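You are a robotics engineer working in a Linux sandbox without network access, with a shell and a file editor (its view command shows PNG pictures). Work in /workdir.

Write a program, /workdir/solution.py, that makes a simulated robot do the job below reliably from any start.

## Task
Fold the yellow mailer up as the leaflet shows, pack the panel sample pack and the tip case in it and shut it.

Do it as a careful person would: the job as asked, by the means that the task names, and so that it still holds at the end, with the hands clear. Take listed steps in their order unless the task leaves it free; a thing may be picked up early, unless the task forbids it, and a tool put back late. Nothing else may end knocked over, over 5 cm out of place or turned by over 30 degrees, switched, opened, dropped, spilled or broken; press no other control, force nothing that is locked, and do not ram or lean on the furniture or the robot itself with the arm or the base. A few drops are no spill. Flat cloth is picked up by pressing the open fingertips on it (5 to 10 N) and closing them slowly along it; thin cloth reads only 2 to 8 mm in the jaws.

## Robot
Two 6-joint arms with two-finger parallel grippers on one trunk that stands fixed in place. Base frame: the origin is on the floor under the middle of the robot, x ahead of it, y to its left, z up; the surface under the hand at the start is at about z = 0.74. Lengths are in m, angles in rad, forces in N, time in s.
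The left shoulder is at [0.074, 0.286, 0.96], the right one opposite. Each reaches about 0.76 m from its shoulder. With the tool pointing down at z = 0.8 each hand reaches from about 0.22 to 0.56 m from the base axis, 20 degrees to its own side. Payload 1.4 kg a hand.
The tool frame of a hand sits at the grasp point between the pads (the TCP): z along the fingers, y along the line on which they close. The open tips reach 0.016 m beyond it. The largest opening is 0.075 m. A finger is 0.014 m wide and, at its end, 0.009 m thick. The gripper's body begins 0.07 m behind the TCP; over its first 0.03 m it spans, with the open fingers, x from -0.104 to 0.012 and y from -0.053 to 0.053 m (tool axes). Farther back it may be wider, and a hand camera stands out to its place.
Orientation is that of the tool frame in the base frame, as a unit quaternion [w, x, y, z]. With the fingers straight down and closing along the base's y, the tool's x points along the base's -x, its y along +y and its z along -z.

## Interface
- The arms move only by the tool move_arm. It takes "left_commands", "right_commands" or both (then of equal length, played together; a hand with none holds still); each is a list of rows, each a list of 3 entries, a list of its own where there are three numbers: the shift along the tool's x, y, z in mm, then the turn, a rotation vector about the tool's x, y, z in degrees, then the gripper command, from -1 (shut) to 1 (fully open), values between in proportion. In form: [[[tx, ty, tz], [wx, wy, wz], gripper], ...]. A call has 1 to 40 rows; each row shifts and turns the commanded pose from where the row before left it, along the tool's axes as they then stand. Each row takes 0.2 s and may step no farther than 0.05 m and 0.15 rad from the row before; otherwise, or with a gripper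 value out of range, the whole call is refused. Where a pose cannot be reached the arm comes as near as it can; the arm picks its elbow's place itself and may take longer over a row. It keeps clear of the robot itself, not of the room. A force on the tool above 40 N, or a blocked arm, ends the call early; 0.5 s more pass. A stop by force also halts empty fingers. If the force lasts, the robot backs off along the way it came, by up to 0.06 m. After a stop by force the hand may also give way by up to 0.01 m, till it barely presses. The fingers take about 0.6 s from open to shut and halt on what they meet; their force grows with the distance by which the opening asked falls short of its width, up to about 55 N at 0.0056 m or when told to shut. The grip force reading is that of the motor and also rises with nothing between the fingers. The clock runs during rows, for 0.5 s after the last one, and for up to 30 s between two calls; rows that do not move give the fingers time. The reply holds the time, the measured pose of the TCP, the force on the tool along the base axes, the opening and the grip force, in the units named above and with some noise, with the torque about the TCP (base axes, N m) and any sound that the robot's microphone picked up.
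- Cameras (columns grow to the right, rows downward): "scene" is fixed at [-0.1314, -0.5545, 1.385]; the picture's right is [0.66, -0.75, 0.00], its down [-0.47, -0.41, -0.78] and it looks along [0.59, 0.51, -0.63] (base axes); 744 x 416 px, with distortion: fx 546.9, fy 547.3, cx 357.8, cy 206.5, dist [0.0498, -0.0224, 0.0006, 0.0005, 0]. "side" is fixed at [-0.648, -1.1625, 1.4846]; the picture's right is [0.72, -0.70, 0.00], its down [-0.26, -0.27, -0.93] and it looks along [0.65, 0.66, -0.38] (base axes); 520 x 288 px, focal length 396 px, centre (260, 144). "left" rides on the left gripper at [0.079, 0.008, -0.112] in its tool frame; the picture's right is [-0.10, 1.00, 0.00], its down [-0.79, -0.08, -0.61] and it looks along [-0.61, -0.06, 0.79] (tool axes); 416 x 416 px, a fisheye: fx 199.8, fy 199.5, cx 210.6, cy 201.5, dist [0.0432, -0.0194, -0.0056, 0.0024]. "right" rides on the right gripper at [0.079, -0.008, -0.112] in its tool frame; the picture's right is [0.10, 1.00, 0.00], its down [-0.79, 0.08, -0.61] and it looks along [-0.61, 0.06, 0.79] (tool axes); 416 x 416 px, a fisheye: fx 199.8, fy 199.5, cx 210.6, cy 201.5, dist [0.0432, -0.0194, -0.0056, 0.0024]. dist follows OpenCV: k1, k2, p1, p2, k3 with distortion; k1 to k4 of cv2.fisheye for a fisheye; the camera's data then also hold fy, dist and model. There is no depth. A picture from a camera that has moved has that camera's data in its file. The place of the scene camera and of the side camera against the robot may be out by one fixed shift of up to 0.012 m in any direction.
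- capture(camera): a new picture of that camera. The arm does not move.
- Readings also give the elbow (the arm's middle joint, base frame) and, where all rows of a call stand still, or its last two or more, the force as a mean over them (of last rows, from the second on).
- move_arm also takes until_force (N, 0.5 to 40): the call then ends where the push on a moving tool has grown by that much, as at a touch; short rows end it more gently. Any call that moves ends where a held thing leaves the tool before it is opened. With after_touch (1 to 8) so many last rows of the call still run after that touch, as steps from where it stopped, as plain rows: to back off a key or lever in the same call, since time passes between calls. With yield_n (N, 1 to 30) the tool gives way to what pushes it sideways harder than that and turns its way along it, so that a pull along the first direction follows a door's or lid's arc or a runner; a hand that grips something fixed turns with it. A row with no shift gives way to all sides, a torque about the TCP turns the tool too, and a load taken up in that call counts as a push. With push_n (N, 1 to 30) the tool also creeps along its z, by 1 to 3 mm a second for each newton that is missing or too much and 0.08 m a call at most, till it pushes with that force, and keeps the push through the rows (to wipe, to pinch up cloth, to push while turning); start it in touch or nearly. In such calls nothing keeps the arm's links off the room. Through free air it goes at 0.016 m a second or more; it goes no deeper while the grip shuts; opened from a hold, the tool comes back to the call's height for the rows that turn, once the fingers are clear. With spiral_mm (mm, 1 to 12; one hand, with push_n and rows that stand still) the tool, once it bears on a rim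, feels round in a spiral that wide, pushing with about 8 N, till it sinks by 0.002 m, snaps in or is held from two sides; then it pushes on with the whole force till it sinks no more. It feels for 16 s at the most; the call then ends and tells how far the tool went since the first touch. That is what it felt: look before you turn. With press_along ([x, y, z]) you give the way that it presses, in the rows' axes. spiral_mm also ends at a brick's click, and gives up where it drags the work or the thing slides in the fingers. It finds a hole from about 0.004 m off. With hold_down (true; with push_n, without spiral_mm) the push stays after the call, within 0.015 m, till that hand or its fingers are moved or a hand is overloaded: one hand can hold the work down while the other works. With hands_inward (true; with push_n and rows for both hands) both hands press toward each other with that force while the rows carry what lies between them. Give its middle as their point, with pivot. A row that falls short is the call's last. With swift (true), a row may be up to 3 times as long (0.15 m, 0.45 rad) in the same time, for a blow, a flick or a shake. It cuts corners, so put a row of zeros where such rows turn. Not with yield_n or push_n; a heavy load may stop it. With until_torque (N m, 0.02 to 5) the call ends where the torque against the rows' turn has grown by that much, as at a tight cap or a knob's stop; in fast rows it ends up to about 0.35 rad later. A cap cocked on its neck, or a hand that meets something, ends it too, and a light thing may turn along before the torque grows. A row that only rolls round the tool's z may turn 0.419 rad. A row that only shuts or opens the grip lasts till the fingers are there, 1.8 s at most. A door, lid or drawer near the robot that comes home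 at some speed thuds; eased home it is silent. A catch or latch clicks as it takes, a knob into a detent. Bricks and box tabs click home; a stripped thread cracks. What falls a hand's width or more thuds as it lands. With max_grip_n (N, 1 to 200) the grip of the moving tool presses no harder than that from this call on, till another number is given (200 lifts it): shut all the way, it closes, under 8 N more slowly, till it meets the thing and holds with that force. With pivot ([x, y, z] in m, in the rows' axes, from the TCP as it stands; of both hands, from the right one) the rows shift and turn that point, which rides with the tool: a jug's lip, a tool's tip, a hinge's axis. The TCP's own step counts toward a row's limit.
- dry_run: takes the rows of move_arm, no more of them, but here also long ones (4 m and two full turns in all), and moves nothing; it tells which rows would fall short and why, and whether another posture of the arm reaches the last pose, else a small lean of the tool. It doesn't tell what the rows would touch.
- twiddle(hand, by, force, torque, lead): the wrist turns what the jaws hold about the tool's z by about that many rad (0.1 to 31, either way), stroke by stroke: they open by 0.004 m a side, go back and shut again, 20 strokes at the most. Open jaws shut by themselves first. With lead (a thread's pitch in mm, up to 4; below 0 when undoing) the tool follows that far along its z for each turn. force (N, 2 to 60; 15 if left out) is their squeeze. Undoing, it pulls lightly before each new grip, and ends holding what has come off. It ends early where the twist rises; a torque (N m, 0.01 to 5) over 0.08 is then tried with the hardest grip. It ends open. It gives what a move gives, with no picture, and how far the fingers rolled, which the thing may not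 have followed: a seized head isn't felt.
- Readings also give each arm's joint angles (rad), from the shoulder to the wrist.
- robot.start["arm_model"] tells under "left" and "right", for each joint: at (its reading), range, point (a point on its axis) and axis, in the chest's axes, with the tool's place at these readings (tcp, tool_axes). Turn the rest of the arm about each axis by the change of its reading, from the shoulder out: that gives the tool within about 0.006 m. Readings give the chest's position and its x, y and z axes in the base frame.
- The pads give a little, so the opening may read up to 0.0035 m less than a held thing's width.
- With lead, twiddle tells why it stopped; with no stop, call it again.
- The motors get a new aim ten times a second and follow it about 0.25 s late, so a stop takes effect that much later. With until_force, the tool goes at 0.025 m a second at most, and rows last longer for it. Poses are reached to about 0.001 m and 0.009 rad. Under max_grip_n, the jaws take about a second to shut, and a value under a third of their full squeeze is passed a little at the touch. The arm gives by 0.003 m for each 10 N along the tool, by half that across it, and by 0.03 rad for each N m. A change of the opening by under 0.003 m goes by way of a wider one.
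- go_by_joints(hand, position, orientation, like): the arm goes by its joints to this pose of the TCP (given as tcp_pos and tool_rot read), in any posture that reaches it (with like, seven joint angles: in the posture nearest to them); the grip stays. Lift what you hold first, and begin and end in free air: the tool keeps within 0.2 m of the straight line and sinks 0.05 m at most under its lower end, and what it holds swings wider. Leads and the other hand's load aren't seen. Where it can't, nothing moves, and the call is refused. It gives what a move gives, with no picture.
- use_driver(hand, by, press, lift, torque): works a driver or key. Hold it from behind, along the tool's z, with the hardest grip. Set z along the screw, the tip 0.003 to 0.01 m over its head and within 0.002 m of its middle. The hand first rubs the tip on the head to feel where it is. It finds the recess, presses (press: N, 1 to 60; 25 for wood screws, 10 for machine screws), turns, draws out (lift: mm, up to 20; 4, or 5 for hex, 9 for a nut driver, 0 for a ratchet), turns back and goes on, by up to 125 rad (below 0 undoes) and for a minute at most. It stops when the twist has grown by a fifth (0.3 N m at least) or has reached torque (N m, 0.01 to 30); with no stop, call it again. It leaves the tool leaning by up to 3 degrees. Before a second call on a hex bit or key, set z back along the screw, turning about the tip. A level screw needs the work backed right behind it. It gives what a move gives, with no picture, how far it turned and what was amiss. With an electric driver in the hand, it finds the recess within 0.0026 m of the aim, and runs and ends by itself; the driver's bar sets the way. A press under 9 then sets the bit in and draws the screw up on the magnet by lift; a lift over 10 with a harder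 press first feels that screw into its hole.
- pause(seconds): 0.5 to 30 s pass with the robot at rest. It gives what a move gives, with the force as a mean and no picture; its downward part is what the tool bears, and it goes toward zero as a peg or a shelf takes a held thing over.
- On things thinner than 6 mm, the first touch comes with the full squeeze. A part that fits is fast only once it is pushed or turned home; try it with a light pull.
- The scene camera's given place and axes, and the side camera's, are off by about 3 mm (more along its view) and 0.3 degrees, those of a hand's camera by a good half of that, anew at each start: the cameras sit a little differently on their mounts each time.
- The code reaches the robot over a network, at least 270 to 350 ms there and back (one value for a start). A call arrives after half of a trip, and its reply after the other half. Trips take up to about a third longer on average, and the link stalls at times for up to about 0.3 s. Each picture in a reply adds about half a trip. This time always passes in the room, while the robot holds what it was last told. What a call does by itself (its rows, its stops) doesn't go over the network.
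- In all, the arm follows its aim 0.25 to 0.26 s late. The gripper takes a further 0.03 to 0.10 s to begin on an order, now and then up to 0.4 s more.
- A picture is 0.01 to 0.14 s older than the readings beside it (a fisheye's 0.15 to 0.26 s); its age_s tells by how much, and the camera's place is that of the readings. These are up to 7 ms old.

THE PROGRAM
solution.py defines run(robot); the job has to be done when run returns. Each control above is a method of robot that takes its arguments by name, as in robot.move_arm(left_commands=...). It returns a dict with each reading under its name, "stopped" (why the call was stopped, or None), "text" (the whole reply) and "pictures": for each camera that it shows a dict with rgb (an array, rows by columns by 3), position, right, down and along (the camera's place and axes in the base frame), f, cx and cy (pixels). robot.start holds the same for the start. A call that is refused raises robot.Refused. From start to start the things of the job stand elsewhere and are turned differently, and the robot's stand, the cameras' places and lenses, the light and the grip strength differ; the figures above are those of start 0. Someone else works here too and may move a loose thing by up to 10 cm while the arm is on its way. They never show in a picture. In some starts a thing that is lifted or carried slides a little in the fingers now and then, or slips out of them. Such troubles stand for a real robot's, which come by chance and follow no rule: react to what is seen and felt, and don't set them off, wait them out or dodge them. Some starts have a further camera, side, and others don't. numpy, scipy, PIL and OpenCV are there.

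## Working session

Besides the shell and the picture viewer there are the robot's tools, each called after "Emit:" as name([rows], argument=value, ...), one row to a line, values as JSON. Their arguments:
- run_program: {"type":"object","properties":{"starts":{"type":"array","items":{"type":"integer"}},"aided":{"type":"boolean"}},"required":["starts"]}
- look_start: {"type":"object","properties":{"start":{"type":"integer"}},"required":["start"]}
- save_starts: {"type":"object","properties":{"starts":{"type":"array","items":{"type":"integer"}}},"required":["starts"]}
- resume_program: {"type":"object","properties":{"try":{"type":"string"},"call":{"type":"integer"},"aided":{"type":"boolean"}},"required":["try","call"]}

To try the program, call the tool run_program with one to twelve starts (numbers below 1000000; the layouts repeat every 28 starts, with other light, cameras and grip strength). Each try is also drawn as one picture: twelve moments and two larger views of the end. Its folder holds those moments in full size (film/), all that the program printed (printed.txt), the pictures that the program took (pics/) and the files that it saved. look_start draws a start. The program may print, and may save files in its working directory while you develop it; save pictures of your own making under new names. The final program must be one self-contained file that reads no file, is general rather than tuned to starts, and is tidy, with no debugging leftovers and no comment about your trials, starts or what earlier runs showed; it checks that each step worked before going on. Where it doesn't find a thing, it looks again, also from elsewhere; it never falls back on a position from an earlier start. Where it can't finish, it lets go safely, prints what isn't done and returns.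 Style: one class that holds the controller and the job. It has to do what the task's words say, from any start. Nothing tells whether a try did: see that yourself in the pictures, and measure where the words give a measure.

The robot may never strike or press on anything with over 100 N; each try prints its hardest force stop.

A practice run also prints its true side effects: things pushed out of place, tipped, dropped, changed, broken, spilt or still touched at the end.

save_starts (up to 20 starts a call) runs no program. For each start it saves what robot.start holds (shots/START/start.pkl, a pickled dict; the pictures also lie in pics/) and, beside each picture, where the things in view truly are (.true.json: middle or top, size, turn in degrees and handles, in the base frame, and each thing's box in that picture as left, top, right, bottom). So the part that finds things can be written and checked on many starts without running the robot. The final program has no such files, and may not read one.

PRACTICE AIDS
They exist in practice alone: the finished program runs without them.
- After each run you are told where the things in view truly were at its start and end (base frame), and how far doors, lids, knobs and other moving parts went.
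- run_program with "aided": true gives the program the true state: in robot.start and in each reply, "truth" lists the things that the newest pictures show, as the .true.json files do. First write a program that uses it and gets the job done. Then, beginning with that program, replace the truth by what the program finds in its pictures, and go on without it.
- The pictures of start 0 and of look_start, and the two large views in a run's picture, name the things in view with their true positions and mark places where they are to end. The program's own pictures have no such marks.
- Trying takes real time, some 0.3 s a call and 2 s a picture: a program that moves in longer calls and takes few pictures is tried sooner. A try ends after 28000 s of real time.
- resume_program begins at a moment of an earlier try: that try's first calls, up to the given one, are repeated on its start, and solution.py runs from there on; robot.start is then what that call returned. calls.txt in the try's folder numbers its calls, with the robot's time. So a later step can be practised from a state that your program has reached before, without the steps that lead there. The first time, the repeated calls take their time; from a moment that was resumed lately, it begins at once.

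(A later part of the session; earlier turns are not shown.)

```bash
cd /workdir && cat src/d_cam.py src/e_move.py
```

```text
    # ------------------------------------------------------------------ pictures

    def snap(self, side):
        return self.make_shot(side, self.robot.capture(camera=HAND[side])["pictures"][HAND[side]])

    def make_shot(self, side, picture):
        """A hand camera's picture with all that is needed to measure in it."""
        joints = self.joints(side)
        axes = Rotation.from_matrix(np.c_[picture["right"], picture["down"], picture["along"]]).as_matrix()
        self.mounts[side].append(inverse(self.forward(side, joints)) @ frame(axes, np.array(picture["position"]) * 1000))
        rgb = picture["rgb"].astype("f4")
        shot = {"side": side, "joints": joints, "torques": self.weight_torques(side, joints), "rgb": rgb,
                "lens": picture, "mount": self.mount(side), "error": np.zeros(6)}
        shot["hidden"] = self.robot_mask(shot)
        chroma = np.minimum(rgb[..., 0], rgb[..., 1]) - rgb[..., 2]
        shot["card"] = (chroma > .3 * rgb.max(2) + 6) & (rgb[..., 0] > rgb[..., 1])
        shot["yellow"] = cv2.GaussianBlur(chroma, (0, 0), .6) / (np.median(chroma[shot["card"]]) if shot["card"].any() else 100)
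        return shot

    def mount(self, side):
        mounts = np.array(self.mounts[side])
        return frame(Rotation.from_matrix(mounts[:, :3, :3]).mean().as_matrix(), mounts[:, :3, 3].mean(0))

    def camera(self, shot, state=None, error=None):
        """True pose of a picture's camera in the base frame."""
        state = self.state if state is None else state
        side = shot["side"]
        hand = self.corrected(side, shot["joints"], shot["torques"], state)
        error = state[ARM[side]][24:] + (shot["error"] if error is None else error)
        return hand @ shot["mount"] @ frame(turn(error[3:]), error[:3])

    @staticmethod
    def project(shot, points):
        """Pixels of points given in the camera's frame."""
        lens = shot["lens"]
        radius = np.hypot(points[..., 0], points[..., 1]) + 1e-9
        theta = np.minimum(np.arctan2(radius, points[..., 2]), 1.35)
        scale = theta * np.polyval([*lens["dist"][::-1], 1], theta ** 2) / radius
        return points[..., :2] * scale[..., None] * (lens["f"], lens["fy"]) + (lens["cx"], lens["cy"])

    @staticmethod
    def lookup(image, pixels):
        column = np.clip(np.rint(pixels[..., 0]), 0, image.shape[1] - 1).astype(int)
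        return image[np.clip(np.rint(pixels[..., 1]), 0, image.shape[0] - 1).astype(int), column]

    @staticmethod
    def hand_parts(side, opening):
        """Corners of the convex parts of a hand, in its tool frame."""
        def slabs(*levels):
            return np.array([(x, y, z) for xs, ys, z in levels for x in xs for y in ys], float)
        parts = []
        for sign in (1, -1):
            near, mid, far = (sign * (opening / 2 + np.array([0, t])) for t in (5, 17, 23))
            parts.append(slabs(((-7, 6), near, TIP), ((-45, 10), mid, -35)))
            parts.append(slabs(((-45, 10), mid, -35), ((-85, 12), far, -68)))
        parts.append(slabs(((-104, 12), (-53, 53), -70), ((-104, 12), (-53, 53), -100)))
        parts.append(slabs(((-76, -12), (-32, 32), -100), ((-76, -12), (-32, 32), -215)))
        lens = (-8 * side - 14, -8 * side + 14)
        parts.append(slabs(((-20, 96), lens, -105), ((-20, 96), lens, -138)))
        return parts

    def robot_mask(self, shot):
        """Pixels that show the robot's hands or lie outside the lens's circle."""
        side, (rows, columns) = shot["side"], shot["rgb"].shape[:2]
        mask = np.ones((rows, columns), "u1")
        cv2.circle(mask, (columns // 2, rows // 2), int(.54 * rows), 0, -1)
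        cv2.rectangle(mask, (0, 0), (columns - 1, rows - 1), 1, 3)
        width = {s: self.reading[HAND[s] + "_gripper_width"] * 1000 for s in HAND}
        parts = [apply(inverse(shot["mount"]), part) for part in self.hand_parts(side, width[side])[:6]]
        view, points = inverse(self.camera(shot)), self.chain(-side, self.joints(-side))[1]
        parts += [apply(view @ self.true_pose(-side), part) for part in self.hand_parts(-side, width[-side])]
        ball = np.vstack([np.eye(3), -np.eye(3)]) * 48
        parts += [apply(view, np.vstack([points[k] + ball, points[k + 1] + ball])) for k in (1, 2, 3, 4)]
        for part in parts:
            dense = np.vstack([(part[:, None] * t + part[None] * (1 - t)).reshape(-1, 3) for t in (0, .25, .5)])
            dense = dense[dense[:, 2] > .2 * np.linalg.norm(dense, axis=1)]
            if len(dense):
                cv2.fillConvexPoly(mask, cv2.convexHull(np.int32(self.project(shot, dense))), 1)
        return cv2.dilate(mask, np.ones((5, 5), "u1")) > 0

    # ------------------------------------------------------------------ fitting the card to pictures

    def seen_edges(self, shot, state, error=None):
        """The edge samples that a picture should show: panels, flat places, pixels, outward normals."""
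        view = inverse(self.camera(shot, state, error)) @ self.box(state)
        eye, frames, owners = inverse(view)[:3, 3], self.panel_frames(state), self.edge_owner
        rotations = frames[owners, :3, :3]
        sight = eye - self.folded(frames, owners, self.edge_point)
        distance = np.linalg.norm(sight, axis=1)
        sight = np.einsum("nji,nj->ni", rotations, sight / distance[:, None])
        flat = self.edge_point + np.sign(sight[:, 2:]) * UP * CARD / 2
        points = self.folded(frames, owners, flat)
        outward = np.einsum("nij,nj->ni", rotations, self.edge_normal)
        along = np.cross(rotations[:, :, 2], outward)
        pixels = self.project(shot, apply(view, points))
        tangent = self.project(shot, apply(view, points + .1 * along)) - pixels
        normal = np.c_[-tangent[:, 1], tangent[:, 0]] / (np.linalg.norm(tangent, axis=1)[:, None] + 1e-9)
        normal *= np.sign(((self.project(shot, apply(view, points + .1 * outward)) - pixels) * normal).sum(1))[:, None]
        covered = self.first_hit(frames, eye, points - outward, owners) < 1
        backed = np.isfinite(self.first_hit(frames, eye, points + 3 * outward, owners))
        dark_rim = self.edge_cut & ((self.edge_normal * sight).sum(1) * CARD * shot["lens"]["f"] / distance > .8)
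        good = ~covered & (~backed | dark_rim | self.edge_slot) & (np.abs(sight[:, 2]) > .13)
        good &= ~self.lookup(shot["hidden"], pixels) & (points[:, 2] > -1)
        return owners[good], flat[good], pixels[good], normal[good]

    def edge_strength(self, shot, pixels, normals, reach):
        """Offsets along the normals, and how sharply the yellow ends at each of them."""
        offsets = np.arange(-reach - 1, reach + 1.01, .5)
        line = (pixels[:, None] + offsets[None, :, None] * normals[:, None]).astype("f4")
        yellow = cv2.remap(shot["yellow"], line[..., 0], line[..., 1], cv2.INTER_LINEAR)
        drop = (yellow[:, :-4] - yellow[:, 4:]) * (yellow[:, :-4] > .35)
        return offsets[2:-2], np.where(self.lookup(shot["hidden"], line[:, 2:-2]), 0, drop)

    def fit(self, shot):
        """Update the state from the card's edges in a picture. Gives the share of edges found."""
        for index, spread in zip(range(SHOT.start, SHOT.stop), SHOT_SPREAD):
            self.loosen(index, spread, 0)
        free = np.r_[ARM[shot["side"]], SHOT, BOX, FOLD + 1:len(self.state)]
        spreads, prior = np.sqrt(np.diag(self.cov)), np.linalg.inv(self.cov)
        state, information, found = self.state.copy(), prior, 0.0
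        for widest in (20, 14, 10, 7, 5, 3, 3):
            owners, flat, pixels, normals = self.seen_edges(shot, state, state[SHOT])
            if len(owners) < 12:
                return 0.0
            jacobian = np.zeros((len(owners), len(state)))
            points = self.folded(self.panel_frames(state), owners, flat)
            view = inverse(self.camera(shot, state, state[SHOT])) @ self.box(state)
            for index in free:
                nudged, step = state.copy(), 1e-3 * spreads[index]
                nudged[index] += step
                if index > FOLD:
                    moved = apply(view, self.folded(self.panel_frames(nudged), owners, flat))
                else:
                    moved = apply(inverse(self.camera(shot, nudged, nudged[SHOT])) @ self.box(nudged), points)
                jacobian[:, index] = ((self.project(shot, moved) - pixels) * normals).sum(1) / step
            reach = np.clip(2 + 3 * np.sqrt(((jacobian @ self.cov) * jacobian).sum(1)), 3, widest)
            offsets, drop = self.edge_strength(shot, pixels, normals, widest)
            weighted = np.minimum(drop, .3 + .3 * drop) * np.maximum(1 - .6 * (offsets / reach[:, None]) ** 2, 0)
            weighted[np.abs(offsets) > reach[:, None]] = 0
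            best = np.clip(weighted.argmax(1), 2, len(offsets) - 3)[:, None] + np.arange(-2, 3)
            near = np.maximum(np.take_along_axis(drop, best, 1), 0) ** 3 + 1e-9
            miss, strong = (near * offsets[best]).sum(1) / near.sum(1), weighted.max(1) > .1
            change = np.zeros(len(state))
            for _ in range(5):
                weights = strong / (1 + ((miss - jacobian @ change) / np.maximum(.7, reach / 4)) ** 2) / 1.5 ** 2
                information = prior + (jacobian.T * weights) @ jacobian
                change = np.linalg.solve(information, jacobian.T @ (weights * miss) + prior @ (self.state - state))
            state += change
            found = np.mean(strong & (np.abs(miss - jacobian @ change) < 1.2))
        if found > .5:
            cov = np.linalg.inv(information)
            self.state, self.cov, shot["error"] = state, (cov + cov.T) / 2, state[SHOT].copy()
        return found

    # ------------------------------------------------------------------ moving

    def at(self, tip, facing, lean=(0, 0), across=0.0):
        """A hand's pose in the base frame, from its pose at the box."""
        return self.box() @ tool(tip, facing, lean, across)

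    def posture(self, side, goal, margin=0.03):
        return self.solve(side, goal, self.postures(side, goal), margin)

    def aim(self, side, goal):
        """The pose to command so that the hand truly comes to the goal."""
        joints = self.posture(side, goal, -.05)[0]
        command = goal
        for _ in range(2):
            actual = self.corrected(side, joints, self.weight_torques(side, joints), self.state)
            command = self.forward(side, joints) @ inverse(actual) @ goal
            joints = self.solve(side, command, joints, -.05)[0]
        return command

    def rebase(self, side):
        """Take the measured pose for the commanded one; right only while the hand is free."""
        self.command[side] = self.forward(side, self.joints(side))

    def play(self, paths, **options):
        """Run lists of (commanded pose, opening), one a hand. Gives why it stopped early, or None."""
        length = max(len(path) for path in paths.values())
        paths = {side: path + path[-1:] * (length - len(path)) for side, path in paths.items()}
        for first in range(0, length, 40):
            rows = {}
            for side, path in paths.items():
                rows[HAND[side] + "_commands"] = []
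                for pose, self.opening[side] in path[first:first + 40]:
                    step, self.command[side] = inverse(self.command[side]) @ pose, pose
                    rows[HAND[side] + "_commands"].append([
                        step[:3, 3].tolist(), np.degrees(turn_vector(step[:3, :3])).tolist(),
                        float(np.clip(self.opening[side] / 37.5 - 1, -1, 1))])
            self.reading = self.robot.move_arm(**rows, **options)
            trouble = self.reading["stopped"] or next((k for k in self.reading if "out of reach" in k), None)
            if trouble:
                for side in paths:
                    self.rebase(side)
                return trouble
        return None

    def line(self, side, goals, step=10.0, opening=None):
        """Rows through the goals in straight lines. A goal may come with an opening of its own."""
        path, pose, width = [], self.command[side], self.opening[side] if opening is None else opening
        for goal in goals:
            goal, wanted = goal if isinstance(goal, tuple) else (goal, width)
            target = self.aim(side, goal)
            change = inverse(pose) @ target
            count = max(1, int(np.ceil(max(np.linalg.norm(change[:3, 3]) / step,
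                                           np.linalg.norm(turn_vector(change[:3, :3])) / .11))))
            path += [(blend(pose, target, k / count), width + (wanted - width) * k / count) for k in range(1, count + 1)]
            pose, width = target, wanted
        return path

    def move(self, side, *goals, step=10.0, opening=None, **options):
        return self.play({side: self.line(side, goals, step, opening)}, **options)

    def sweep(self, side, goals, opening=None):
        """Rows through the goals by the joints, for long moves in free air."""
        path, joints = [], self.joints(side)
        self.rebase(side)
        for goal in goals:
            target, start = self.posture(side, self.aim(side, goal))[0], joints
            for count in range(1, 80):
                poses = [self.forward(side, start + (target - start) * k / count) for k in range(count + 1)]
                steps = [inverse(a) @ b for a, b in zip(poses, poses[1:])]
                if all(np.linalg.norm(s[:3, 3]) < 36 and np.trace(s[:3, :3]) > 1 + 2 * np.cos(.13) for s in steps):
                    break
            path += [(pose, self.opening[side] if opening is None else opening) for pose in poses[1:] + poses[-1:]]
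            joints = target
        return path

    def travel(self, side, *goals, opening=None):
        return self.play({side: self.sweep(side, goals, opening)})

    def settle(self, side, goal, tolerance=1.0):
        """In free air, correct what the soft joints have left over."""
        for _ in range(3):
            self.rebase(side)
            if np.linalg.norm(apply(self.true_pose(side), (0, 0, TIP)) - apply(goal, (0, 0, TIP))) < tolerance:
                break
            self.move(side, goal)
        self.rebase(side)

    def wait(self, seconds):
        self.reading = self.robot.pause(seconds=seconds)
```

```bash
cd /workdir && cat src/f_fold.py
```

```text
    # ------------------------------------------------------------------ elements of folding

    def park(self, side):
        self.travel(side, tool((250, 140, 1010), 140) if side < 0 else tool((270, -360, 1000), 180))

    def look(self, side):
        return self.fit(self.snap(side))

    def watch(self, side, angles=(), shift=3, yaw=2.5):
        """Look again after a touch that has left creases at about these angles: name -> (angle, spread)."""
        for name, (angle, spread) in dict(angles).items():
            self.expect(name, angle, spread)
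        self.box_may_have_moved(shift, yaw)
        return self.look(side)

    def rise(self, side, height, **options):
        """Straight up, till the fingertips are that high over the table."""
        self.rebase(side)
        pose = self.true_pose(side)
        pose[2, 3] += max(0.0, height - self.where(side)[2])
        self.move(side, pose, step=20, **options)

    def hold(self, side, place, facing, lean, force=12, opening=0, over=70):
        """Press the card onto the table at a place of the box, and keep pressing."""
        self.travel(side, self.at((*place, over), facing, lean), opening=opening)
        self.look(side)
        near = self.at((*place, CARD + 5 + np.hypot(*lean) / 7), facing, lean)
        self.move(side, near, step=15)
        self.settle(side, near)
        down = (-near[2, :3]).tolist()
        self.stay(side, 6, push_n=4, press_along=down)
        self.stay(side, 5, push_n=force, hold_down=True, press_along=down)

    def stay(self, side, rows, **options):
        return self.play({side: [(self.command[side], self.opening[side])] * rows}, **options)

    def hook(self, crease, way, reach, z, facing, lean, opening):
        """Pose that puts the pad of the outer finger `reach` outward of a point of a crease."""
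        outer = np.sign(polar(facing - 90) @ way)
        return self.at((*(np.array(crease) + reach * np.array(way)), z), facing, lean, outer * opening / 2)

    def downward(self, side):
        return (-self.true_pose(side)[2, :3]).tolist()

    def width(self, side):
        return self.reading[HAND[side] + "_gripper_width"] * 1000

    def touch_down(self, side, force):
        """From just above the card, come down on it softly and then press."""
        self.stay(side, 7, push_n=4, press_along=self.downward(side))
        self.stay(side, 4, push_n=force, press_along=self.downward(side))

    def lever_front(self, side, x, facing, most):
        """Pin the floor with one finger, catch the front wall's edge with the other and roll the hand."""
        reach = 58.4 * polar(self.angle("front"))
        opening = reach[0] + (1 if reach[1] < 4 else 5)
        outer = np.sign(polar(facing - 90)[1] * -1)
        pose = lambda gap, z: self.hook((x, -54), (0, -1), reach[0] + gap, z, facing, (0, -2), opening)
        self.travel(side, pose(4, 50 + reach[1]), opening=opening)
        self.box_may_have_moved(2, 1)
        self.look(side)
        near = pose(opening - reach[0] + .6, 8)
        self.move(side, near)
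        self.settle(side, near)
        self.touch_down(side, 24 if reach[1] < 4 else 16)
        self.note("down", side, outer * opening / 2)
        self.play({side: [(self.command[side], 0)] * 7}, push_n=24, max_grip_n=6)
        self.note("shut", side, outer * opening / 2)
        held = self.width(side)
        pivot = frame(place=(0, -outer * (held / 2 + 9), TIP))
        rolled = 0
        for grip in (12, 12, 12)[:most // 15]:
            start = self.command[side]
            rows = [(start @ pivot @ frame(turn((np.radians(-3 * outer * k), 0, 0))) @ inverse(pivot), 0) for k in range(1, 6)]
            self.play({side: rows}, push_n=22, max_grip_n=grip, press_along=self.downward(side))
            self.note("roll", side, outer * held / 2)
            if self.width(side) < held - 12:
                break
            rolled += 15
        start, width = self.command[side], self.width(side)
        lift = inverse(self.true_pose(side))[:3, 2]
        self.play({side: [(start @ frame(place=lift * 6 * k), min(75, width + 4 * k)) for k in range(0, 6)]}, max_grip_n=200)
        self.rise(side, 75)
        self.expect("front", .55 * (self.angle("front") + rolled) - 2, 8)
        self.box_may_have_moved(3, 1.5)
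        self.look(side)
        self.note("released")

    def note(self, *what):
        pass

    def grip_front(self, side, x=50, lean=0, z=24):
        """Take the front wall between the pads from above; it comes upright as they close."""
        start, facing = min(self.angle("front"), 85), 90 - 90 * side

        def astride(angle, slack):
            out, up = 58.4 * polar(angle)
            height, opening = z - 58.4 + max(up, 40), out + CARD + slack
            tip = (side * (x + (height - z) * np.tan(np.radians(lean))), -54 - out / 2, height)
            return self.at(tip, facing, (side * lean, 0)), min(opening, 75)

        down, opening = astride(start, 22)
        self.travel(side, frame(place=(0, 0, 30)) @ down @ frame(place=(0, 0, -50)), opening=opening)
        self.box_may_have_moved(2, 1)
        self.look(side)
        self.move(side, down)
        self.settle(side, down, 2)
        self.note("astride", side)
        self.move(side, astride(start, 10), *[astride(angle, 0) for angle in np.linspace(start, 88, 8)], astride(90, 7), astride(90, 7))
        self.settle(side, astride(90, 7)[0], 2)
        self.play({side: [(self.command[side], 0)] * 3}, max_grip_n=200)
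        self.stay(side, 7, push_n=3, press_along=self.downward(side))
        self.expect("front", 90, 4)
        self.box_may_have_moved(3, 2)
        self.look(side)
        self.note("gripped", side)

    def release_front(self, side):
        """Open the hand so that the front wall springs back clear of the fingers, and lift it off."""
        self.rebase(side)
        pose, out = self.true_pose(side), -self.box()[:3, 1]
        self.move(side, (pose, 12), (frame(place=out * 6) @ pose, 40), (frame(place=out * 22) @ pose, 72), step=6)
        self.rebase(side)
        self.move(side, frame(place=UP * 30) @ self.true_pose(side) @ frame(place=(0, 0, -45)), step=15)

    def carry(self, side, place):
        """Slide the box, which the hand holds by its front wall, to a place (x, y, yaw)."""
        self.rebase(side)
        hold, start = inverse(self.box()) @ self.true_pose(side), self.state[BOX].copy()
        change = np.array([place[0] - start[0], place[1] - start[1], 0, wrap(place[2] - start[3])])
        lifted = start + (0, 0, 5, 0)
        count = int(abs(change[3]) / 15) + 1
        goals = [planar(*lifted + change * k / count) @ hold for k in range(count + 1)] + [planar(*start + change) @ hold]
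        self.move(side, *goals, step=12)
        self.placed(side, hold)

    def placed(self, side, hold):
        """Take the box's place from the hand that holds it, and check it in a picture."""
        box = self.true_pose(side) @ inverse(hold)
        for offset, value, spread in ((0, box[0, 3], 4), (1, box[1, 3], 4), (3, np.degrees(np.arctan2(box[1, 0], box[0, 0])), 2.5)):
            self.loosen(BOX.start + offset, spread, value)
        self.look(side)

    def posed(self, angles):
        """The panels' frames with some creases at other angles."""
        state = self.state.copy()
        for name, angle in angles.items():
            state[FOLD + INDEX[name]] = angle
        return self.panel_frames(state)

    def touching(self, name, angles, flat, facing, lean, gap=0.0, opening=0):
        """Pose of a hand whose fingers touch a panel's outer face, with their tip over a point of the flat blank."""
        panel = self.posed(angles)[INDEX[name]]
        pose = tool(apply(panel, (*flat, 0)), facing, lean)
        points = apply(inverse(panel) @ pose, self.finger_points(opening))
        family = [INDEX[other] for other in PANELS if self.hangs_on(other, name)]
        pose[:3, 3] -= panel[:3, 2] * (gap + points[np.isin(self.panel_at(points), family), 2].max())
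        return self.box() @ pose

    def follow(self, side, goals, tolerance=3.0, most=25, holder=None, **options):
        """Against a load, lead the soft arm through goals that ride with the box. Gives what is missing at the end."""
        goals = [goal if isinstance(goal, tuple) else (goal, self.opening[side]) for goal in goals]
        goals = [(inverse(self.box()) @ pose, opening) for pose, opening in goals]
        hold = inverse(self.true_pose(holder)) @ self.box() if holder else None
        for pose, opening in goals:
            for _ in range(3):
                if self.move(side, (frame(place=self.lead[side]) @ self.box() @ pose, opening), step=6, **options):
                    self.lead[side] = np.zeros(3)
                if holder:
                    self.set_box(self.true_pose(holder) @ hold)
                missing = apply(self.box() @ pose, (0, 0, TIP)) - apply(self.true_pose(side), (0, 0, TIP))
                lead = self.lead[side] + missing * (1, 1, .6)
                self.lead[side] = lead * min(1, most / np.linalg.norm(lead))
                if np.linalg.norm(missing) < tolerance:
                    break
        return np.linalg.norm(missing)

    def set_box(self, pose):
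        self.state[BOX] += (*(pose[:2, 3] - self.state[BOX][:2]), 0,
                            wrap(np.degrees(np.arctan2(pose[1, 0], pose[0, 0])) - self.state[BOX][3]))

    def hangs_on(self, name, ancestor):
        return name is not None and (name == ancestor or self.hangs_on(PANELS[name][0], ancestor))

    @staticmethod
    def finger_points(opening):
        up, wide, thick = np.meshgrid(np.linspace(0, 1, 43), np.linspace(0, 1, 7), (-1, 1))
        low, high = -7 - 78 * up, 7 + 5 * up
        return np.stack([low + (high - low) * wide, thick * (opening / 2 + 9 + 14 * up), TIP - 84 * up], -1).reshape(-1, 3)

    def let_go(self, side, opening=45, height=90):
        self.play({side: [(self.command[side], opening)] * 3})
        self.rise(side, height)

    def crease_back(self, side, most=152):
        """One hand pins the back wall while the other, which holds the front wall, shuts the blank like a book."""
        facing = 90 + 90 * side
        aside = self.at((-side * 150, 100, 130), facing, (-side * 30, 0))
        self.travel(-side, aside, opening=0)
        self.hold(-side, (-side * 60, 95), facing, (-side * 38, 8), 18)
        self.note("H", -side)
        self.rebase(side)
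        hold = inverse(self.box()) @ self.true_pose(side)

        def swung(angle, lean):
            out, up = (108 - np.interp(angle, (20, 60), (0, 5))) * polar(angle)
            return self.box() @ frame(turn((-np.radians(lean), 0, 0)), (0, 54 - out, up)) @ frame(place=(0, 54, 0)) @ hold

        def swing(start, end, **options):
            self.move(side, *[swung(*goal) for goal in np.linspace(start, end, int(abs(end[0] - start[0]) / 8) + 2)[1:]], step=8, **options)
            self.note("swing%d %s" % (end[0], apply(inverse(self.box()) @ self.true_pose(side) @ inverse(hold), (0, -54, 0)).round()), side)

        def pressing(angle, radius, lean, opening):
            out, up = radius * polar(angle) + 4 * polar(angle - 90)
            return self.at((x, 57 - out, up), 90 - 90 * side, (0, lean), side * (opening / 2 + 4)), opening

        x = apply(hold, (0, 0, TIP))[0]
        swing((0, 0), (106, 12))
        press = lambda: dict(push_n=10, press_along=self.downward(side))
        self.stay(side, 4, hold_down=True, **press())
        self.rebase(-side)
        self.move(-side, frame(place=self.box()[:3, 1] * 8) @ self.true_pose(-side) @ frame(place=(0, 0, -20)), aside)
        self.park(-side)
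        self.note("Hoff", side)
        swing((106, 12), (128, 12), **press())
        swing((128, 12), (144, 12))
        self.move(side, pressing(138, 104, 10, 14), pressing(145, 94, 6, 45), pressing(155, 92, 2, 72), pressing(172, 92, -3, 75), step=6)
        self.note("low", side, side * 41)
        self.stay(side, 8, push_n=10, press_along=self.downward(side))
        self.note("flat", side, side * 41)
        self.move(side, pressing(165, 92, -3, 75), pressing(150, 92, 2, 70), pressing(135, 94, 8, 45), pressing(128, 104, 10, 12), step=6)
        self.note("raised", side, side * 10)
        self.play({side: [(self.command[side], 0)] * 4})
        self.note("regrip", side)
        hold = tool((x, -54, 5), 90 - 90 * side)
        swing((128, 10), (112, 10))
        self.stay(side, 5, **press())
        swing((112, 10), (85, -5), **press())
        swing((85, -5), (55, -20), **press())
        self.rebase(side)
        swing((55, -20), (30, -10))
        swing((30, -10), (5, 0))
        self.expect("back", 85, 8)
        self.placed(side, hold)

    def grip_upright_front(self, side, x=38, lean=27, wall=84, z=24):
        """Take the creased front wall from above, holding it a little short of upright."""
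        def astride(angle):
            return self.at((side * x, -54 - z / np.tan(np.radians(angle)), z), 90 - 90 * side, (side * lean, angle - 90))

        start = np.clip(self.angle("front"), 70, 90)
        self.travel(side, astride(start) @ frame(place=(0, 0, -75)), opening=36)
        self.watch(side, shift=1, yaw=1)
        self.move(side, astride(start), astride(wall))
        self.settle(side, astride(wall), 1.5)
        self.play({side: [(self.command[side], 0)] * 4}, max_grip_n=200)
        self.watch(side, {"front": (wall, 3)})
        self.note("gripped", side)

    def unhand(self, side, opening=36, back=70):
        """Open the jaws and draw the hand back along its fingers."""
        self.play({side: [(self.command[side], opening)] * 3})
        self.rebase(side)
        self.move(side, self.true_pose(side) @ frame(place=(0, 0, -back)), step=15)

    def push_ear(self, side, wall, angles, facing, leans, dwell):
        """With shut fingertips, push an ear round through the angles and come away again."""
        ear, start = wall + " ear" + END[side], self.angle(wall)

        def against(angle, gap=0):
            if wall == "back":
                leaning, height = np.interp(angle, (0, 25, 60, 100), (start, 84, 84, start + 2)), np.interp(angle, (45, 90), (28, 18))
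            else:
                leaning, height = start, 20
            flat = (side * 123, (54 + height) * (1 if wall == "back" else -1))
            return self.touching(ear, {ear: angle, wall: start if gap > 6 else leaning}, flat, 90 + side * (facing - 90),
                                 (side * 43, np.interp(angle, *leans)), gap)

        def beside(angle):
            return frame(place=self.box()[:3, 0] * side * 40) @ against(angle, 10)

        self.travel(side, raised(beside(self.angle(ear)), 70), opening=0)
        self.watch(side, shift=1, yaw=1)
        first = self.angle(ear)
        self.move(side, beside(first), against(first, 8))
        self.move(side, *[against(angle) for angle in np.arange(angles, first + 5, -15)[::-1]], step=6)
        self.note(ear, side)
        self.wait(dwell)
        rest = .58 * angles - 2
        self.move(side, *[against(angle, 3) for angle in np.arange(angles - 20, rest, -20)], against(rest, 7), step=8)
        self.move(side, frame(place=self.box()[:3, 0] * side * 25) @ against(rest, 7))
        self.rise(side, 110)
        self.watch(side, {ear: (rest, 10), wall: (start, 5)})
        self.note("done", side)

    def fold_ears(self, side):
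        self.push_ear(side, "back", 75, -90, ((45, 75), (-15, -22)), .5)
        self.push_ear(side, "back", 158, 0, ((45, 100), (-20, -20)), 4)
        self.push_ear(side, "front", 158, 0, ((45, 110, 150), (-12, 0, 14)), 4)

    def grip_back_ear(self, side):
        """Take a back ear between the pads, bring the back wall upright by it and press the box down."""
        def astride(angle):
            ear = self.posed({"back": angle, "back ear" + END[side]: 90})[INDEX["back ear" + END[side]]]
            return self.at(apply(ear, (side * 117, 84, CARD / 2)), -90, (0, 47 - angle))

        self.travel(side, raised(astride(self.angle("back")) @ frame(place=(0, 0, -50)), 30), opening=32)
        self.watch(side, shift=1, yaw=1)
        start = self.angle("back")
        self.move(side, astride(start) @ frame(place=(0, 0, -50)), astride(start))
        self.settle(side, astride(start), 1.5)
        self.play({side: [(self.command[side], 0)] * 4}, max_grip_n=200)
        self.note("ear held", side)
        self.move(side, *[astride(angle) for angle in np.linspace(start, 91, 4)], step=6)
        self.press_down(side)
        self.note("upright", side)

    def press_down(self, side, force=12):
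        self.touch_down(side, force)
        self.stay(side, 2, push_n=force, hold_down=True, press_along=self.downward(side))

    def roll_side(self, side):
        """Raise a side flap, bend it over the ears and pinch it till its tabs are in the floor's slots."""
        def jaws(x, z, lean, opening, finger=-1):
            """The end of the inner (-1) or outer (1) finger's pad at that place."""
            return self.at((side * x, -8, z + 3), -90, (side * lean, -33), -finger * side * opening / 2), opening

        def under(angle, deep, gap=0.0):
            """The shut fingers' inner flank under the flap's edge."""
            x, z = (88.2, 0) + 122.8 * polar(angle) - deep * polar(50) + (9 + deep / 6 + gap) * polar(-40)
            return jaws(x, z, 40, 0)

        self.travel(side, raised(under(20, 30, 25)[0], 80), opening=0)
        self.watch(side)
        self.rebase(-side)
        hold, edge = self.true_pose(-side), self.box() @ frame(place=(-side * 88.2, 0, 0))
        self.move(-side, edge @ frame(turn((0, np.radians(-side * 12), 0))) @ inverse(edge) @ hold)
        self.move(side, under(20, 30, 25), under(20, 30))
        self.move(-side, hold)
        self.press_down(-side)
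        self.move(side, under(30, 26), under(40, 22), under(48, 22), step=6)
        self.move(side, under(56, 34), jaws(128, 64, 38, 10), step=6)
        self.move(side, jaws(112, 74, 35, 40), jaws(92, 82, 32, 60), step=6)
        self.move(side, jaws(76, 79, 35, 58), jaws(64, 73, 35, 48), jaws(90, 50, 35, 34, 1), step=4)
        self.move(side, jaws(89, 44, 20, 42, 1), step=4)
        self.note("D", side, -side * self.width(side) / 2)
        self.move(side, jaws(89, 36, 6, 38, 1), step=4)
        self.move(side, jaws(89, 22, 0, 34, 1), jaws(89, 14, 0, 32, 1), step=3)
        self.note("F", side, -side * self.width(side) / 2)
        self.jaws = jaws

    def seat_side(self, side):
        """Press a rolled side wall down till its tabs click into the slots."""
        over = lambda z: self.at((side * 83.5, -8, z), -90, (0, -33))
        self.rise(side, 80)
        self.move(side, (over(80), 0), over(70))
        self.settle(side, over(70))
        self.touch_down(side, 18)
        self.rise(side, 80)
        self.expect("top" + END[side], 90, 1)
        self.expect("inner" + END[side], 90, 1)

    def grip_wall(self, side, y=-8, lean=33):
        astride = lambda z: self.at((side * 85, y, z), -90, (0, -lean))
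        self.travel(side, astride(85), opening=36)
        self.watch(side, shift=1, yaw=1)
        self.move(side, astride(85), astride(35))
        self.settle(side, astride(35))
        self.play({side: [(self.command[side], 0)] * 4}, max_grip_n=200)

    def at_lid(self, side, out, up, inward, lean):
        """Pose of a hand that comes from the side, with its jaws across the lid's plane."""
        lid = self.panel_frames(self.state)[INDEX["lid"]] @ frame(turn((-np.pi / 2, 0, 0)), (0, 113.1, CARD / 2))
        return self.box() @ lid @ tool((side * out, -inward, up), 90 - 90 * side, (side * lean, 0))

    def fold_wing(self, side, lean=55, dwell=1):
        """Push a wing round with one finger of the open hand, then pinch it against the lid."""
        def front_pad(out, inward, opening=48):
            return self.at_lid(side, out, 44, inward - opening / 2, lean), opening

        self.travel(side, front_pad(150, -25)[0] @ frame(place=(0, 0, -30)), opening=48)
        self.watch(side, shift=1, yaw=1)
        self.move(side, front_pad(150, -25), front_pad(112, -22))
        self.move(side, front_pad(112, 26), step=6)
        self.note("wing35", side)
        self.move(side, front_pad(98, 36), front_pad(77, 35), step=6)
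        self.note("wing90", side)
        self.move(side, front_pad(64, 28), front_pad(54, 21), step=6)
        self.note("wing140", side)
        self.move(side, front_pad(54, 10, 14), front_pad(54, 5, 4), step=3)
        self.wait(dwell)
        self.note("pinched", side)
        self.move(side, front_pad(54, 12, 20), step=3)
        self.rebase(side)
        self.move(side, front_pad(57, 24, 42), front_pad(65, 34, 52), front_pad(85, 38, 56), front_pad(130, 38, 56), step=6)
        self.watch(side, {"wing" + END[side]: (92, 8), "lid": (self.angle("lid"), 4)})
        self.note("wing", side)

    def grip_lid(self, side, lean=66):
        """Take the upright lid from the side, over its flat wing."""
        self.travel(side, self.at_lid(side, 165, 80, 0, lean), opening=36)
        self.watch(side, shift=1, yaw=1)
        self.move(side, self.at_lid(side, 140, 70, 0, lean), self.at_lid(side, 64, 50, 0, lean))
        self.settle(side, self.at_lid(side, 64, 50, 0, lean), 1.5)
        self.play({side: [(self.command[side], 0)] * 4}, max_grip_n=200)

    def fold_tuck(self, side, most=112, dwell=1):
        def against(angle, reach, gap=0):
            return self.touching("tuck", {"tuck": angle}, (side * 20, reach), -90, (side * 15, -35), gap)

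        beside = lambda pose: frame(place=self.box()[:3, 0] * side * 100) @ pose
        self.travel(side, beside(against(0, 238, 10)), opening=0)
        self.watch(side, shift=1, yaw=1)
        self.move(side, beside(against(0, 238, 10)), against(0, 238, 10))
        self.lead[side] = np.zeros(3)
        self.follow(side, [against(35, 245), against(65, 254)], holder=-side)
        self.note("tuck65", side)
        self.follow(side, [against(angle, 256) for angle in np.linspace(90, most, 2)], 4, holder=-side)
        self.wait(dwell)
        self.note("tuck", side)
        rest = .56 * most - 2
        self.move(side, *[against(angle, 256, 3) for angle in np.arange(most - 20, rest, -20)], against(rest - 10, 256, 10), step=8)
        self.move(side, beside(against(rest - 10, 256, 10)))
        self.watch(side, {"tuck": (rest, 8)})
        self.note("tucked", side)

    def pinch_tuck(self, side, dwell=8):
        """Press the creased tuck down with one finger and pinch it against the lid."""
        def front_pad(up, inward, opening=38):
            return self.at_lid(side, 10, up, inward - opening / 2, 30), opening

        self.travel(side, self.at_lid(side, 130, 150, 0, 30), opening=38)
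        self.watch(side, shift=1, yaw=1)
        self.move(side, front_pad(142, 28))
        self.settle(side, front_pad(142, 28)[0], 1.5)
        self.move(side, front_pad(100, 30), front_pad(80, 27, 35), step=5)
        self.note("tuck115", side)
        self.move(side, front_pad(66, 22, 30), step=4)
        self.note("tuck140", side)
        self.move(side, front_pad(62, 10, 14), front_pad(62, 5, 4), step=3)
        self.wait(dwell)
        self.note("pinched", side)
        self.move(side, front_pad(64, 12, 20), step=3)
        self.rebase(side)
        self.move(side, front_pad(80, 20, 32), front_pad(100, 28, 42), front_pad(135, 28, 42), step=5)
        self.watch(side, {"tuck": (100, 8)})
        self.note("tuck", side)

    def shut_lid(self, side):
        """Pinch the lid's front corner so that the tuck goes in, and press the lid home."""
        def spots(lid, tuck):
            frames = self.posed({"lid": lid, "tuck": tuck})
            return apply(frames[INDEX["tuck"]], (side * 10, 245.6, 0)), apply(frames[INDEX["lid"]], (side * 10, 187.6, 0))

        def jaws(place, pitch, opening, finger):
            tilted = frame(turn((np.radians(-pitch), 0, 0)), place)
            return self.box() @ tilted @ tool((0, -finger * opening / 2, 3.5), 90 - 90 * side, (side * 30, 0)), opening

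        def vee(lid, tuck):
            ahead, behind = spots(lid, tuck)
            return jaws(behind, np.degrees(np.arctan2(ahead[2] - behind[2], behind[1] - ahead[1])), np.linalg.norm(ahead - behind), 1)

        self.travel(side, self.at((side * 130, 20, 190), 90 - 90 * side, (side * 30, 0)), opening=45)
        self.watch(side, shift=1, yaw=1)
        lid, tuck = self.angle("lid"), self.angle("tuck")
        above, opening = vee(lid, tuck)
        self.move(side, (raised(above, 35), opening), (raised(above, 8), opening))
        self.settle(side, raised(above, 8), 1.5)
        self.move(side, vee(lid, tuck), vee(lid + 3, (tuck + 112) / 2), vee(lid + 6, 112), step=3)
        self.note("vee", side)
        self.move(side, vee(60, 112), step=4)
        self.note("lid60", side)
        self.move(side, vee(72, 108), step=4)
        self.note("lid72", side)
        self.move(side, *[jaws(spots(lid, 90)[1], pitch, 64, 1) for lid, pitch in ((74, -25), (82, -15), (89, -10))], step=4)
        self.note("lid89", side)
        self.stay(side, 8, push_n=12, press_along=self.downward(side))
        self.note("pressed", side)
        self.wait(10)
        self.rise(side, 85)
        self.note("85", side)
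        self.rise(side, 160)
        self.note("free", side)
```

```bash
cd /workdir && cat hx.py solution.py mk.sh last.sh src/z_tail.py; cat mont.py; cat runs/050_start24/solution.py; ls runs | tail -20; cat runs/066_start24/printed.txt | head -50
```

```text
"dev harness"
import sys,pickle,glob,copy,types,os
sys.path.insert(0,'/workdir')
from job import *
np.set_printoptions(suppress=True,precision=1,linewidth=200)
NAME={'front wall':'front','back wall':'back','lid':'lid','tuck flap':'tuck'}
for s_,e_ in (('left','-'),('right','+')):
    for a_,b_ in {'front ear':'front ear','back ear':'back ear','outer wall':'outer','wall top':'top','inner wall':'inner','lid wing':'wing'}.items(): NAME[s_+' '+a_]=b_+e_
SH=lambda n:n.replace('front ear','fe').replace('back ear','be').replace('front','F').replace('back','B').replace('outer','o').replace('inner','i').replace('top','t').replace('wing','w')
class Spy:
    def __init__(s,robot,n0=0):
        s.robot=robot; s.start=robot.start; s.Refused=robot.Refused; s.n=n0; s.ang={}; s.things={}; s.fresh=set(); s.see(robot.start)
    def see(s,r):
        if 'truth' not in r: return
        s.fresh=set()
        for t in r['truth']:
            s.things[t['name']]=t
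            if 'now' in t and t['name'][14:] in NAME: s.ang[NAME[t['name'][14:]]]=t['now']; s.fresh.add(NAME[t['name'][14:]])
    def __getattr__(s,k):
        f=getattr(s.robot,k)
        def g(**kw):
            r=f(**kw); s.n+=1; s.see(r)
            if k!='dry_run':
                if r.get('stopped') and 'until_force' not in kw: print('  STOP#%d'%s.n,r['stopped'][:110])
                for a,b in r.items():
                    if 'out of reach' in a: print('  SHORT#%d'%s.n,a[:5],str(b)[-110:])
                for m in re.findall(r'[^\n]*(?:click|thud|crack|sound)[^\n]*',r.get('text','')): print('  #%d'%s.n,m[:90])
            return r
        return g
class Dev(MailerJob):
    def __init__(s,robot,run=None,mark=None):
        s.shots=[]; s.marks={}
        if run is None: super().__init__(Spy(robot)); return
        s.marks=pickle.load(open(glob.glob(f'/workdir/runs/{run}*/marks.pkl')[0],'rb')); m=copy.deepcopy(s.marks[mark])
        s.lead={1:np.zeros(3),-1:np.zeros(3)}; s.__dict__.update(m['d']); s.robot=Spy(robot,m['n']); s.robot.ang={**m['ang'],**s.robot.ang}; s.robot.things={**m['things'],**s.robot.things}
        if 't' in robot.start: s.reading=robot.start
        s.build_card_model()
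    def core(s): return {k:v for k,v in s.__dict__.items() if k not in ('robot','shots','marks','panel_map')}
    def mark(s,name):
        d=s.core(); d['reading']={k:v for k,v in s.reading.items() if k!='pictures'}
        s.marks[name]=copy.deepcopy(dict(d=d,n=s.robot.n,ang=s.robot.ang,things=s.robot.things)); print(f'== {name} call {s.robot.n} t {s.reading["t"]:.0f}'); s.save()
    def save(s): pickle.dump(s.marks,open('marks.pkl','wb')); pickle.dump(s.shots,open('shots.pkl','wb'))
    def make_shot(s,side,p):
        s.shots.append(dict(side=side,p=p,reading={k:v for k,v in s.reading.items() if k not in('pictures','truth')},state=s.state.copy(),cov=s.cov.copy(),ang=dict(s.robot.ang),fresh=set(s.robot.fresh),things=dict(s.robot.things),n=s.robot.n,arms=s.arms,mounts=copy.deepcopy(s.mounts)))
        return super().make_shot(side,p)
    def truebox(s):
        t=s.robot.things['yellow mailer']; return np.array([t['centre'][0]*1000,t['centre'][1]*1000,740,t['yaw']])
    def cheat(s,shift=2.,ang=1.5):
        "predict from the truth"
        b=s.truebox()
        for i,sp in ((0,shift),(1,shift),(3,1.)): s.loosen(BOX.start+i,sp,b[i])
        for n,a in s.robot.ang.items(): s.expect(n,a,ang if abs(a)>1 else .3)
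    def tell(s,tag='',side=None,across=0):
        o=f'{tag} #{s.robot.n}'
        if side:
            z=(inverse(s.box())@s.true_pose(side))[:3,2]
            o+=f" tip{s.where(side,across).round(0).astype(int)} ln{np.degrees(np.arctan2(-z[:2],-z[2])).round().astype(int)} F{(s.box()[:3,:3].T@np.array(s.reading[HAND[side]+'_ft_force'])).round().astype(int)}"
        if 'yellow mailer' in s.robot.things:
            b=s.truebox(); d=b-s.state[BOX]-getattr(s,"gauge",0); d[3]=wrap(d[3]); d[:2]=s.box()[:2,:2].T@d[:2]; tl=s.robot.things['yellow mailer']['tilt']
            if np.abs(d[[0,1,3]]).max()>2.5 or tl: o+=f' dB{d[[0,1,3]].round().astype(int)} tilt{tl}'
            o+=' '+' '.join(f'{SH(k)}={v:.0f}' for k,v in s.robot.ang.items() if abs(v)>=1.5 and abs(v-getattr(s,'told',{}).get(k,0))>=1)
            s.told=dict(s.robot.ang)
        print(o)
    def calib(s):
        b=s.truebox()
        for i,sp in enumerate((10,10,5,3)): s.loosen(BOX.start+i,sp,b[i])
        for side in (1,-1):
            s.park(-side); sh=s.arms[side]['points'][0]; c=apply(s.box(),(0,40,0)); h=np.degrees(np.arctan2(*(sh-c)[1::-1])); dist=np.linalg.norm((sh-c)[:2])
            for df,ln,z,off in ((0,(0,0),160,0),(-80,(0,0),110,0),(80,(0,0),110,0),(-70,(0,-25),70,-40),(70,(0,25),70,40),(-90,(35,0),60,0),(0,(25,0),80,40)):
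                R=planar(0,0,0,h)[:2,:2]; p=c[:2]+R@(max(0,dist-420),off)
                s.travel(side,tool((*p,740+z),h+df,R@ln),opening=75); s.look(side)
            s.park(side)
        s.gauge=b-s.state[BOX]; print('gauge',s.gauge)
    def peek(s,tag='',side=None,across=0):
        s.robot.capture(camera='scene'); s.tell(tag,side,across)
    def note(s,tag='',side=None,across=0,*more):
        if side: tag+=' w%.0f g%.0f'%(s.width(side),s.reading[HAND[side]+'_grasp_force'])
        if getattr(s,'quiet',0): return s.tell(tag,side,across)
        s.peek(tag,side,across)
    def est(s):
        print('   est-true',' '.join(f'{SH(k)}:{s.angle(k):.0f}/{v:.0f}' for k,v in s.robot.ang.items() if abs(v-s.angle(k))>2.5))
    def look(s,side):
        if getattr(s,'oracle',0): s.snap(side); s.truth(); return 1
        return super().look(side)
    def watch(s,side,angles=(),shift=3,yaw=2.5):
        if getattr(s,'oracle',0): return super().watch(side,angles,shift,yaw)
        f=super().watch(side,angles,shift,yaw); b=s.truebox(); d=b-s.state[BOX]-getattr(s,'gauge',0); d[3]=wrap(d[3])
        bad={k:(round(s.angle(k)),round(v)) for k,v in s.robot.ang.items() if k in s.robot.fresh and abs(v-s.angle(k))>10}
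        if (np.hypot(*d[:2])>8 or abs(d[3])>4) and not s.robot.things['yellow mailer']['tilt']:
            print('  RESCUE box',d.round(),'found%.2f'%f); b=b-getattr(s,'gauge',0)
            for i,sp in ((0,3),(1,3),(3,1.5)): s.loosen(BOX.start+i,sp,b[i])
            bad[0]=0
        if bad:
            print('  RESCUE',{SH(k):v for k,v in bad.items() if k})
            for k in bad:
                if k: s.expect(k,s.robot.ang[k],3)
            f=s.look(side)
        return f
    def truth(s):
        "set the estimate from the truth"
        s.robot.capture(camera='scene'); b=s.truebox()-getattr(s,'gauge',0)
        for i,sp in ((0,.7),(1,.7),(3,.5)): s.loosen(BOX.start+i,sp,b[i])
        for n,a in s.robot.ang.items(): s.expect(n,a,1)
import sys; sys.path.insert(0,'/workdir')
from hx import *
def run(robot):
  d=Dev(robot,'065','tuck'); d.oracle=1
  try:
    d.shut_lid(1); d.wait(20); d.note('later'); d.mark('shut')
  finally: d.save()
#!/bin/bash
cat /workdir/src/*.py > /workdir/job.py
#!/bin/bash
# print the part of the latest run's log that the tool reply cuts off
f=$(ls -d /workdir/runs/* | tail -1)/printed.txt; n=$(stat -c %s $f); if [ $n -gt 1900 ]; then head -c $((n-1700)) $f | cut -c1-${1:-170}; fi; echo; date

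    def setup(self):
        pass


def run(robot):
    MailerJob(robot).run()
"montage of a run's pictures: mont.py RUN n1 n2 .. (call numbers); scene pictures are cropped round the box"
import sys,glob,json,cv2,numpy as np
d=glob.glob(f'/workdir/runs/{sys.argv[1]}*')[0]; fs=sorted(glob.glob(d+'/pics/*.png')); T=[]
for a in sys.argv[2:]:
    f=glob.glob(d+f'/film/{a[1:]}*')[0] if a[0]=='f' else min(fs,key=lambda f:abs(int(f.split('/')[-1].split('_')[0])-int(a)))
    im=cv2.imread(f)
    if im.shape[1]>im.shape[0]:
        y=(np.minimum(im[...,2],im[...,1]).astype(int)-im[...,0]>50); y[:,int(.62*im.shape[1]):]=0; r,c=np.nonzero(y); S=int(im.shape[0]*.62)
        r0=int(np.clip(np.median(r)-S*.58,0,im.shape[0]-S)); c0=int(np.clip(np.median(c)-S/2,0,im.shape[1]-S)); im=im[r0:r0+S,c0:c0+S]
    im=cv2.resize(im,(340,340),interpolation=cv2.INTER_CUBIC); cv2.putText(im,f.split('/')[-1][:9],(4,14),0,.5,(0,0,255),1); T.append(im)
n=min(4,len(T)); T+=[0*T[0]]*(-len(T)%n)
cv2.imwrite('/workdir/v/m.png',np.vstack([np.hstack(T[i:i+n]) for i in range(0,len(T),n)]))
import sys; sys.path.insert(0,'/workdir')
from hx import *
def up(g,h): return frame(place=UP*h)@g
def run(robot):
  d=Dev(robot,'048','B')
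  try:
    d.travel(1,d.at((120,-60,130),0,(25,0)),opening=0)
    d.hold(-1,(-62,22),180,(-30,-8),12); d.note('H',-1)
    T=lambda a,y=-99,gap=0:d.touching('front',{'front':a},(55,y),0,(30,0),gap)
    a=d.angle('front'); g=T(a,-112,8)
    d.travel(1,up(g,60)); d.look(1); g=T(a,-112,8); d.move(1,g); d.note('behind',1)
    d.move(1,T(a+10,-108),T(70,-104),T(90),T(110),T(125),T(140),step=6); d.note('140',1)
    d.move(1,T(155),T(170),step=6); d.note('170',1)
    d.stay(1,8,push_n=6,press_along=d.downward(1)); d.note('pressed',1)
    d.wait(10)
    d.rebase(1); d.move(1,T(120),T(90),T(60,-108,5),up(T(60,-108,5),60)); d.expect('front',72,8); d.look(1); d.note('F',1); d.est(); d.mark('F')
    for nm,sg,ln in (('back',1,(35,-15)),('front',-1,(30,0))):
      w0=d.angle(nm)
      E=lambda a,w,gap=0:d.touching(nm+' ear+',{nm+' ear+':a,nm:w},(120,84*sg),0,ln,gap)
      g=E(0,w0,8); o=frame(place=d.box()[:3,0]*45)@g
      d.travel(1,up(o,70)); d.look(1); d.move(1,o,g); d.note(nm,1)
      d.move(1,E(5,80),E(20,88),E(45,90),step=6); d.note('45',1)
      d.move(1,E(70,85),E(90,75),step=6); d.note('90',1)
      d.move(1,E(115,68),E(140,60),step=6); d.note('140',1)
      d.move(1,E(170,55),step=6); d.note('170',1)
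      d.move(1,E(120,66),E(90,70),E(60,70,4),step=8); d.rise(1,110); d.expect(nm+' ear+',72,10); d.expect(nm,w0,5); d.look(1); d.note('done',1); d.est()
    d.mark('ears+')
  finally: d.save()
047_start24
048_start24
049_start24
050_start24
051_start24
052_start24
053_start24
054_start24
055_start24
056_start24
057_start24
058_start24
059_start24
060_start24
061_start24
062_start24
063_start24
064_start24
065_start24
066_start24
vee w35 g1 #551 tip[  8 -18 111] ln[31 -9] F[1 3 0] dB[0 6 0] tilt0 lid=59 tuck=86
lid60 w35 g1 #553 tip[  8 -24 100] ln[ 32 -17] F[0 3 1] dB[0 7 0] tilt0 lid=66
lid72 w38 g9 #555 tip[  5 -27  90] ln[ 35 -28] F[  5 -11  23] dB[0 7 0] tilt0 B=83 lid=70 F=86
lid89 w63 g0 #557 tip[  7 -41  70] ln[ 31 -11] F[ 1 -1  4] dB[0 7 0] tilt0 lid=86 tuck=54
pressed w64 g0 #559 tip[  7 -42  63] ln[ 31 -11] F[ 1 -4 11] dB[0 7 0] tilt0 lid=92 tuck=29
85 w64 g0 #562 tip[  6 -41  82] ln[ 31 -11] F[ 1  1 -2] dB[0 7 0] tilt0 lid=80 tuck=50
free w63 g0 #564 tip[  6 -43 159] ln[ 31 -10] F[ 0  0 -2] dB[0 7 0] tilt0 lid=57 tuck=52
later #566 dB[0 7 0] tilt0 
== shut call 566 t 1060
```

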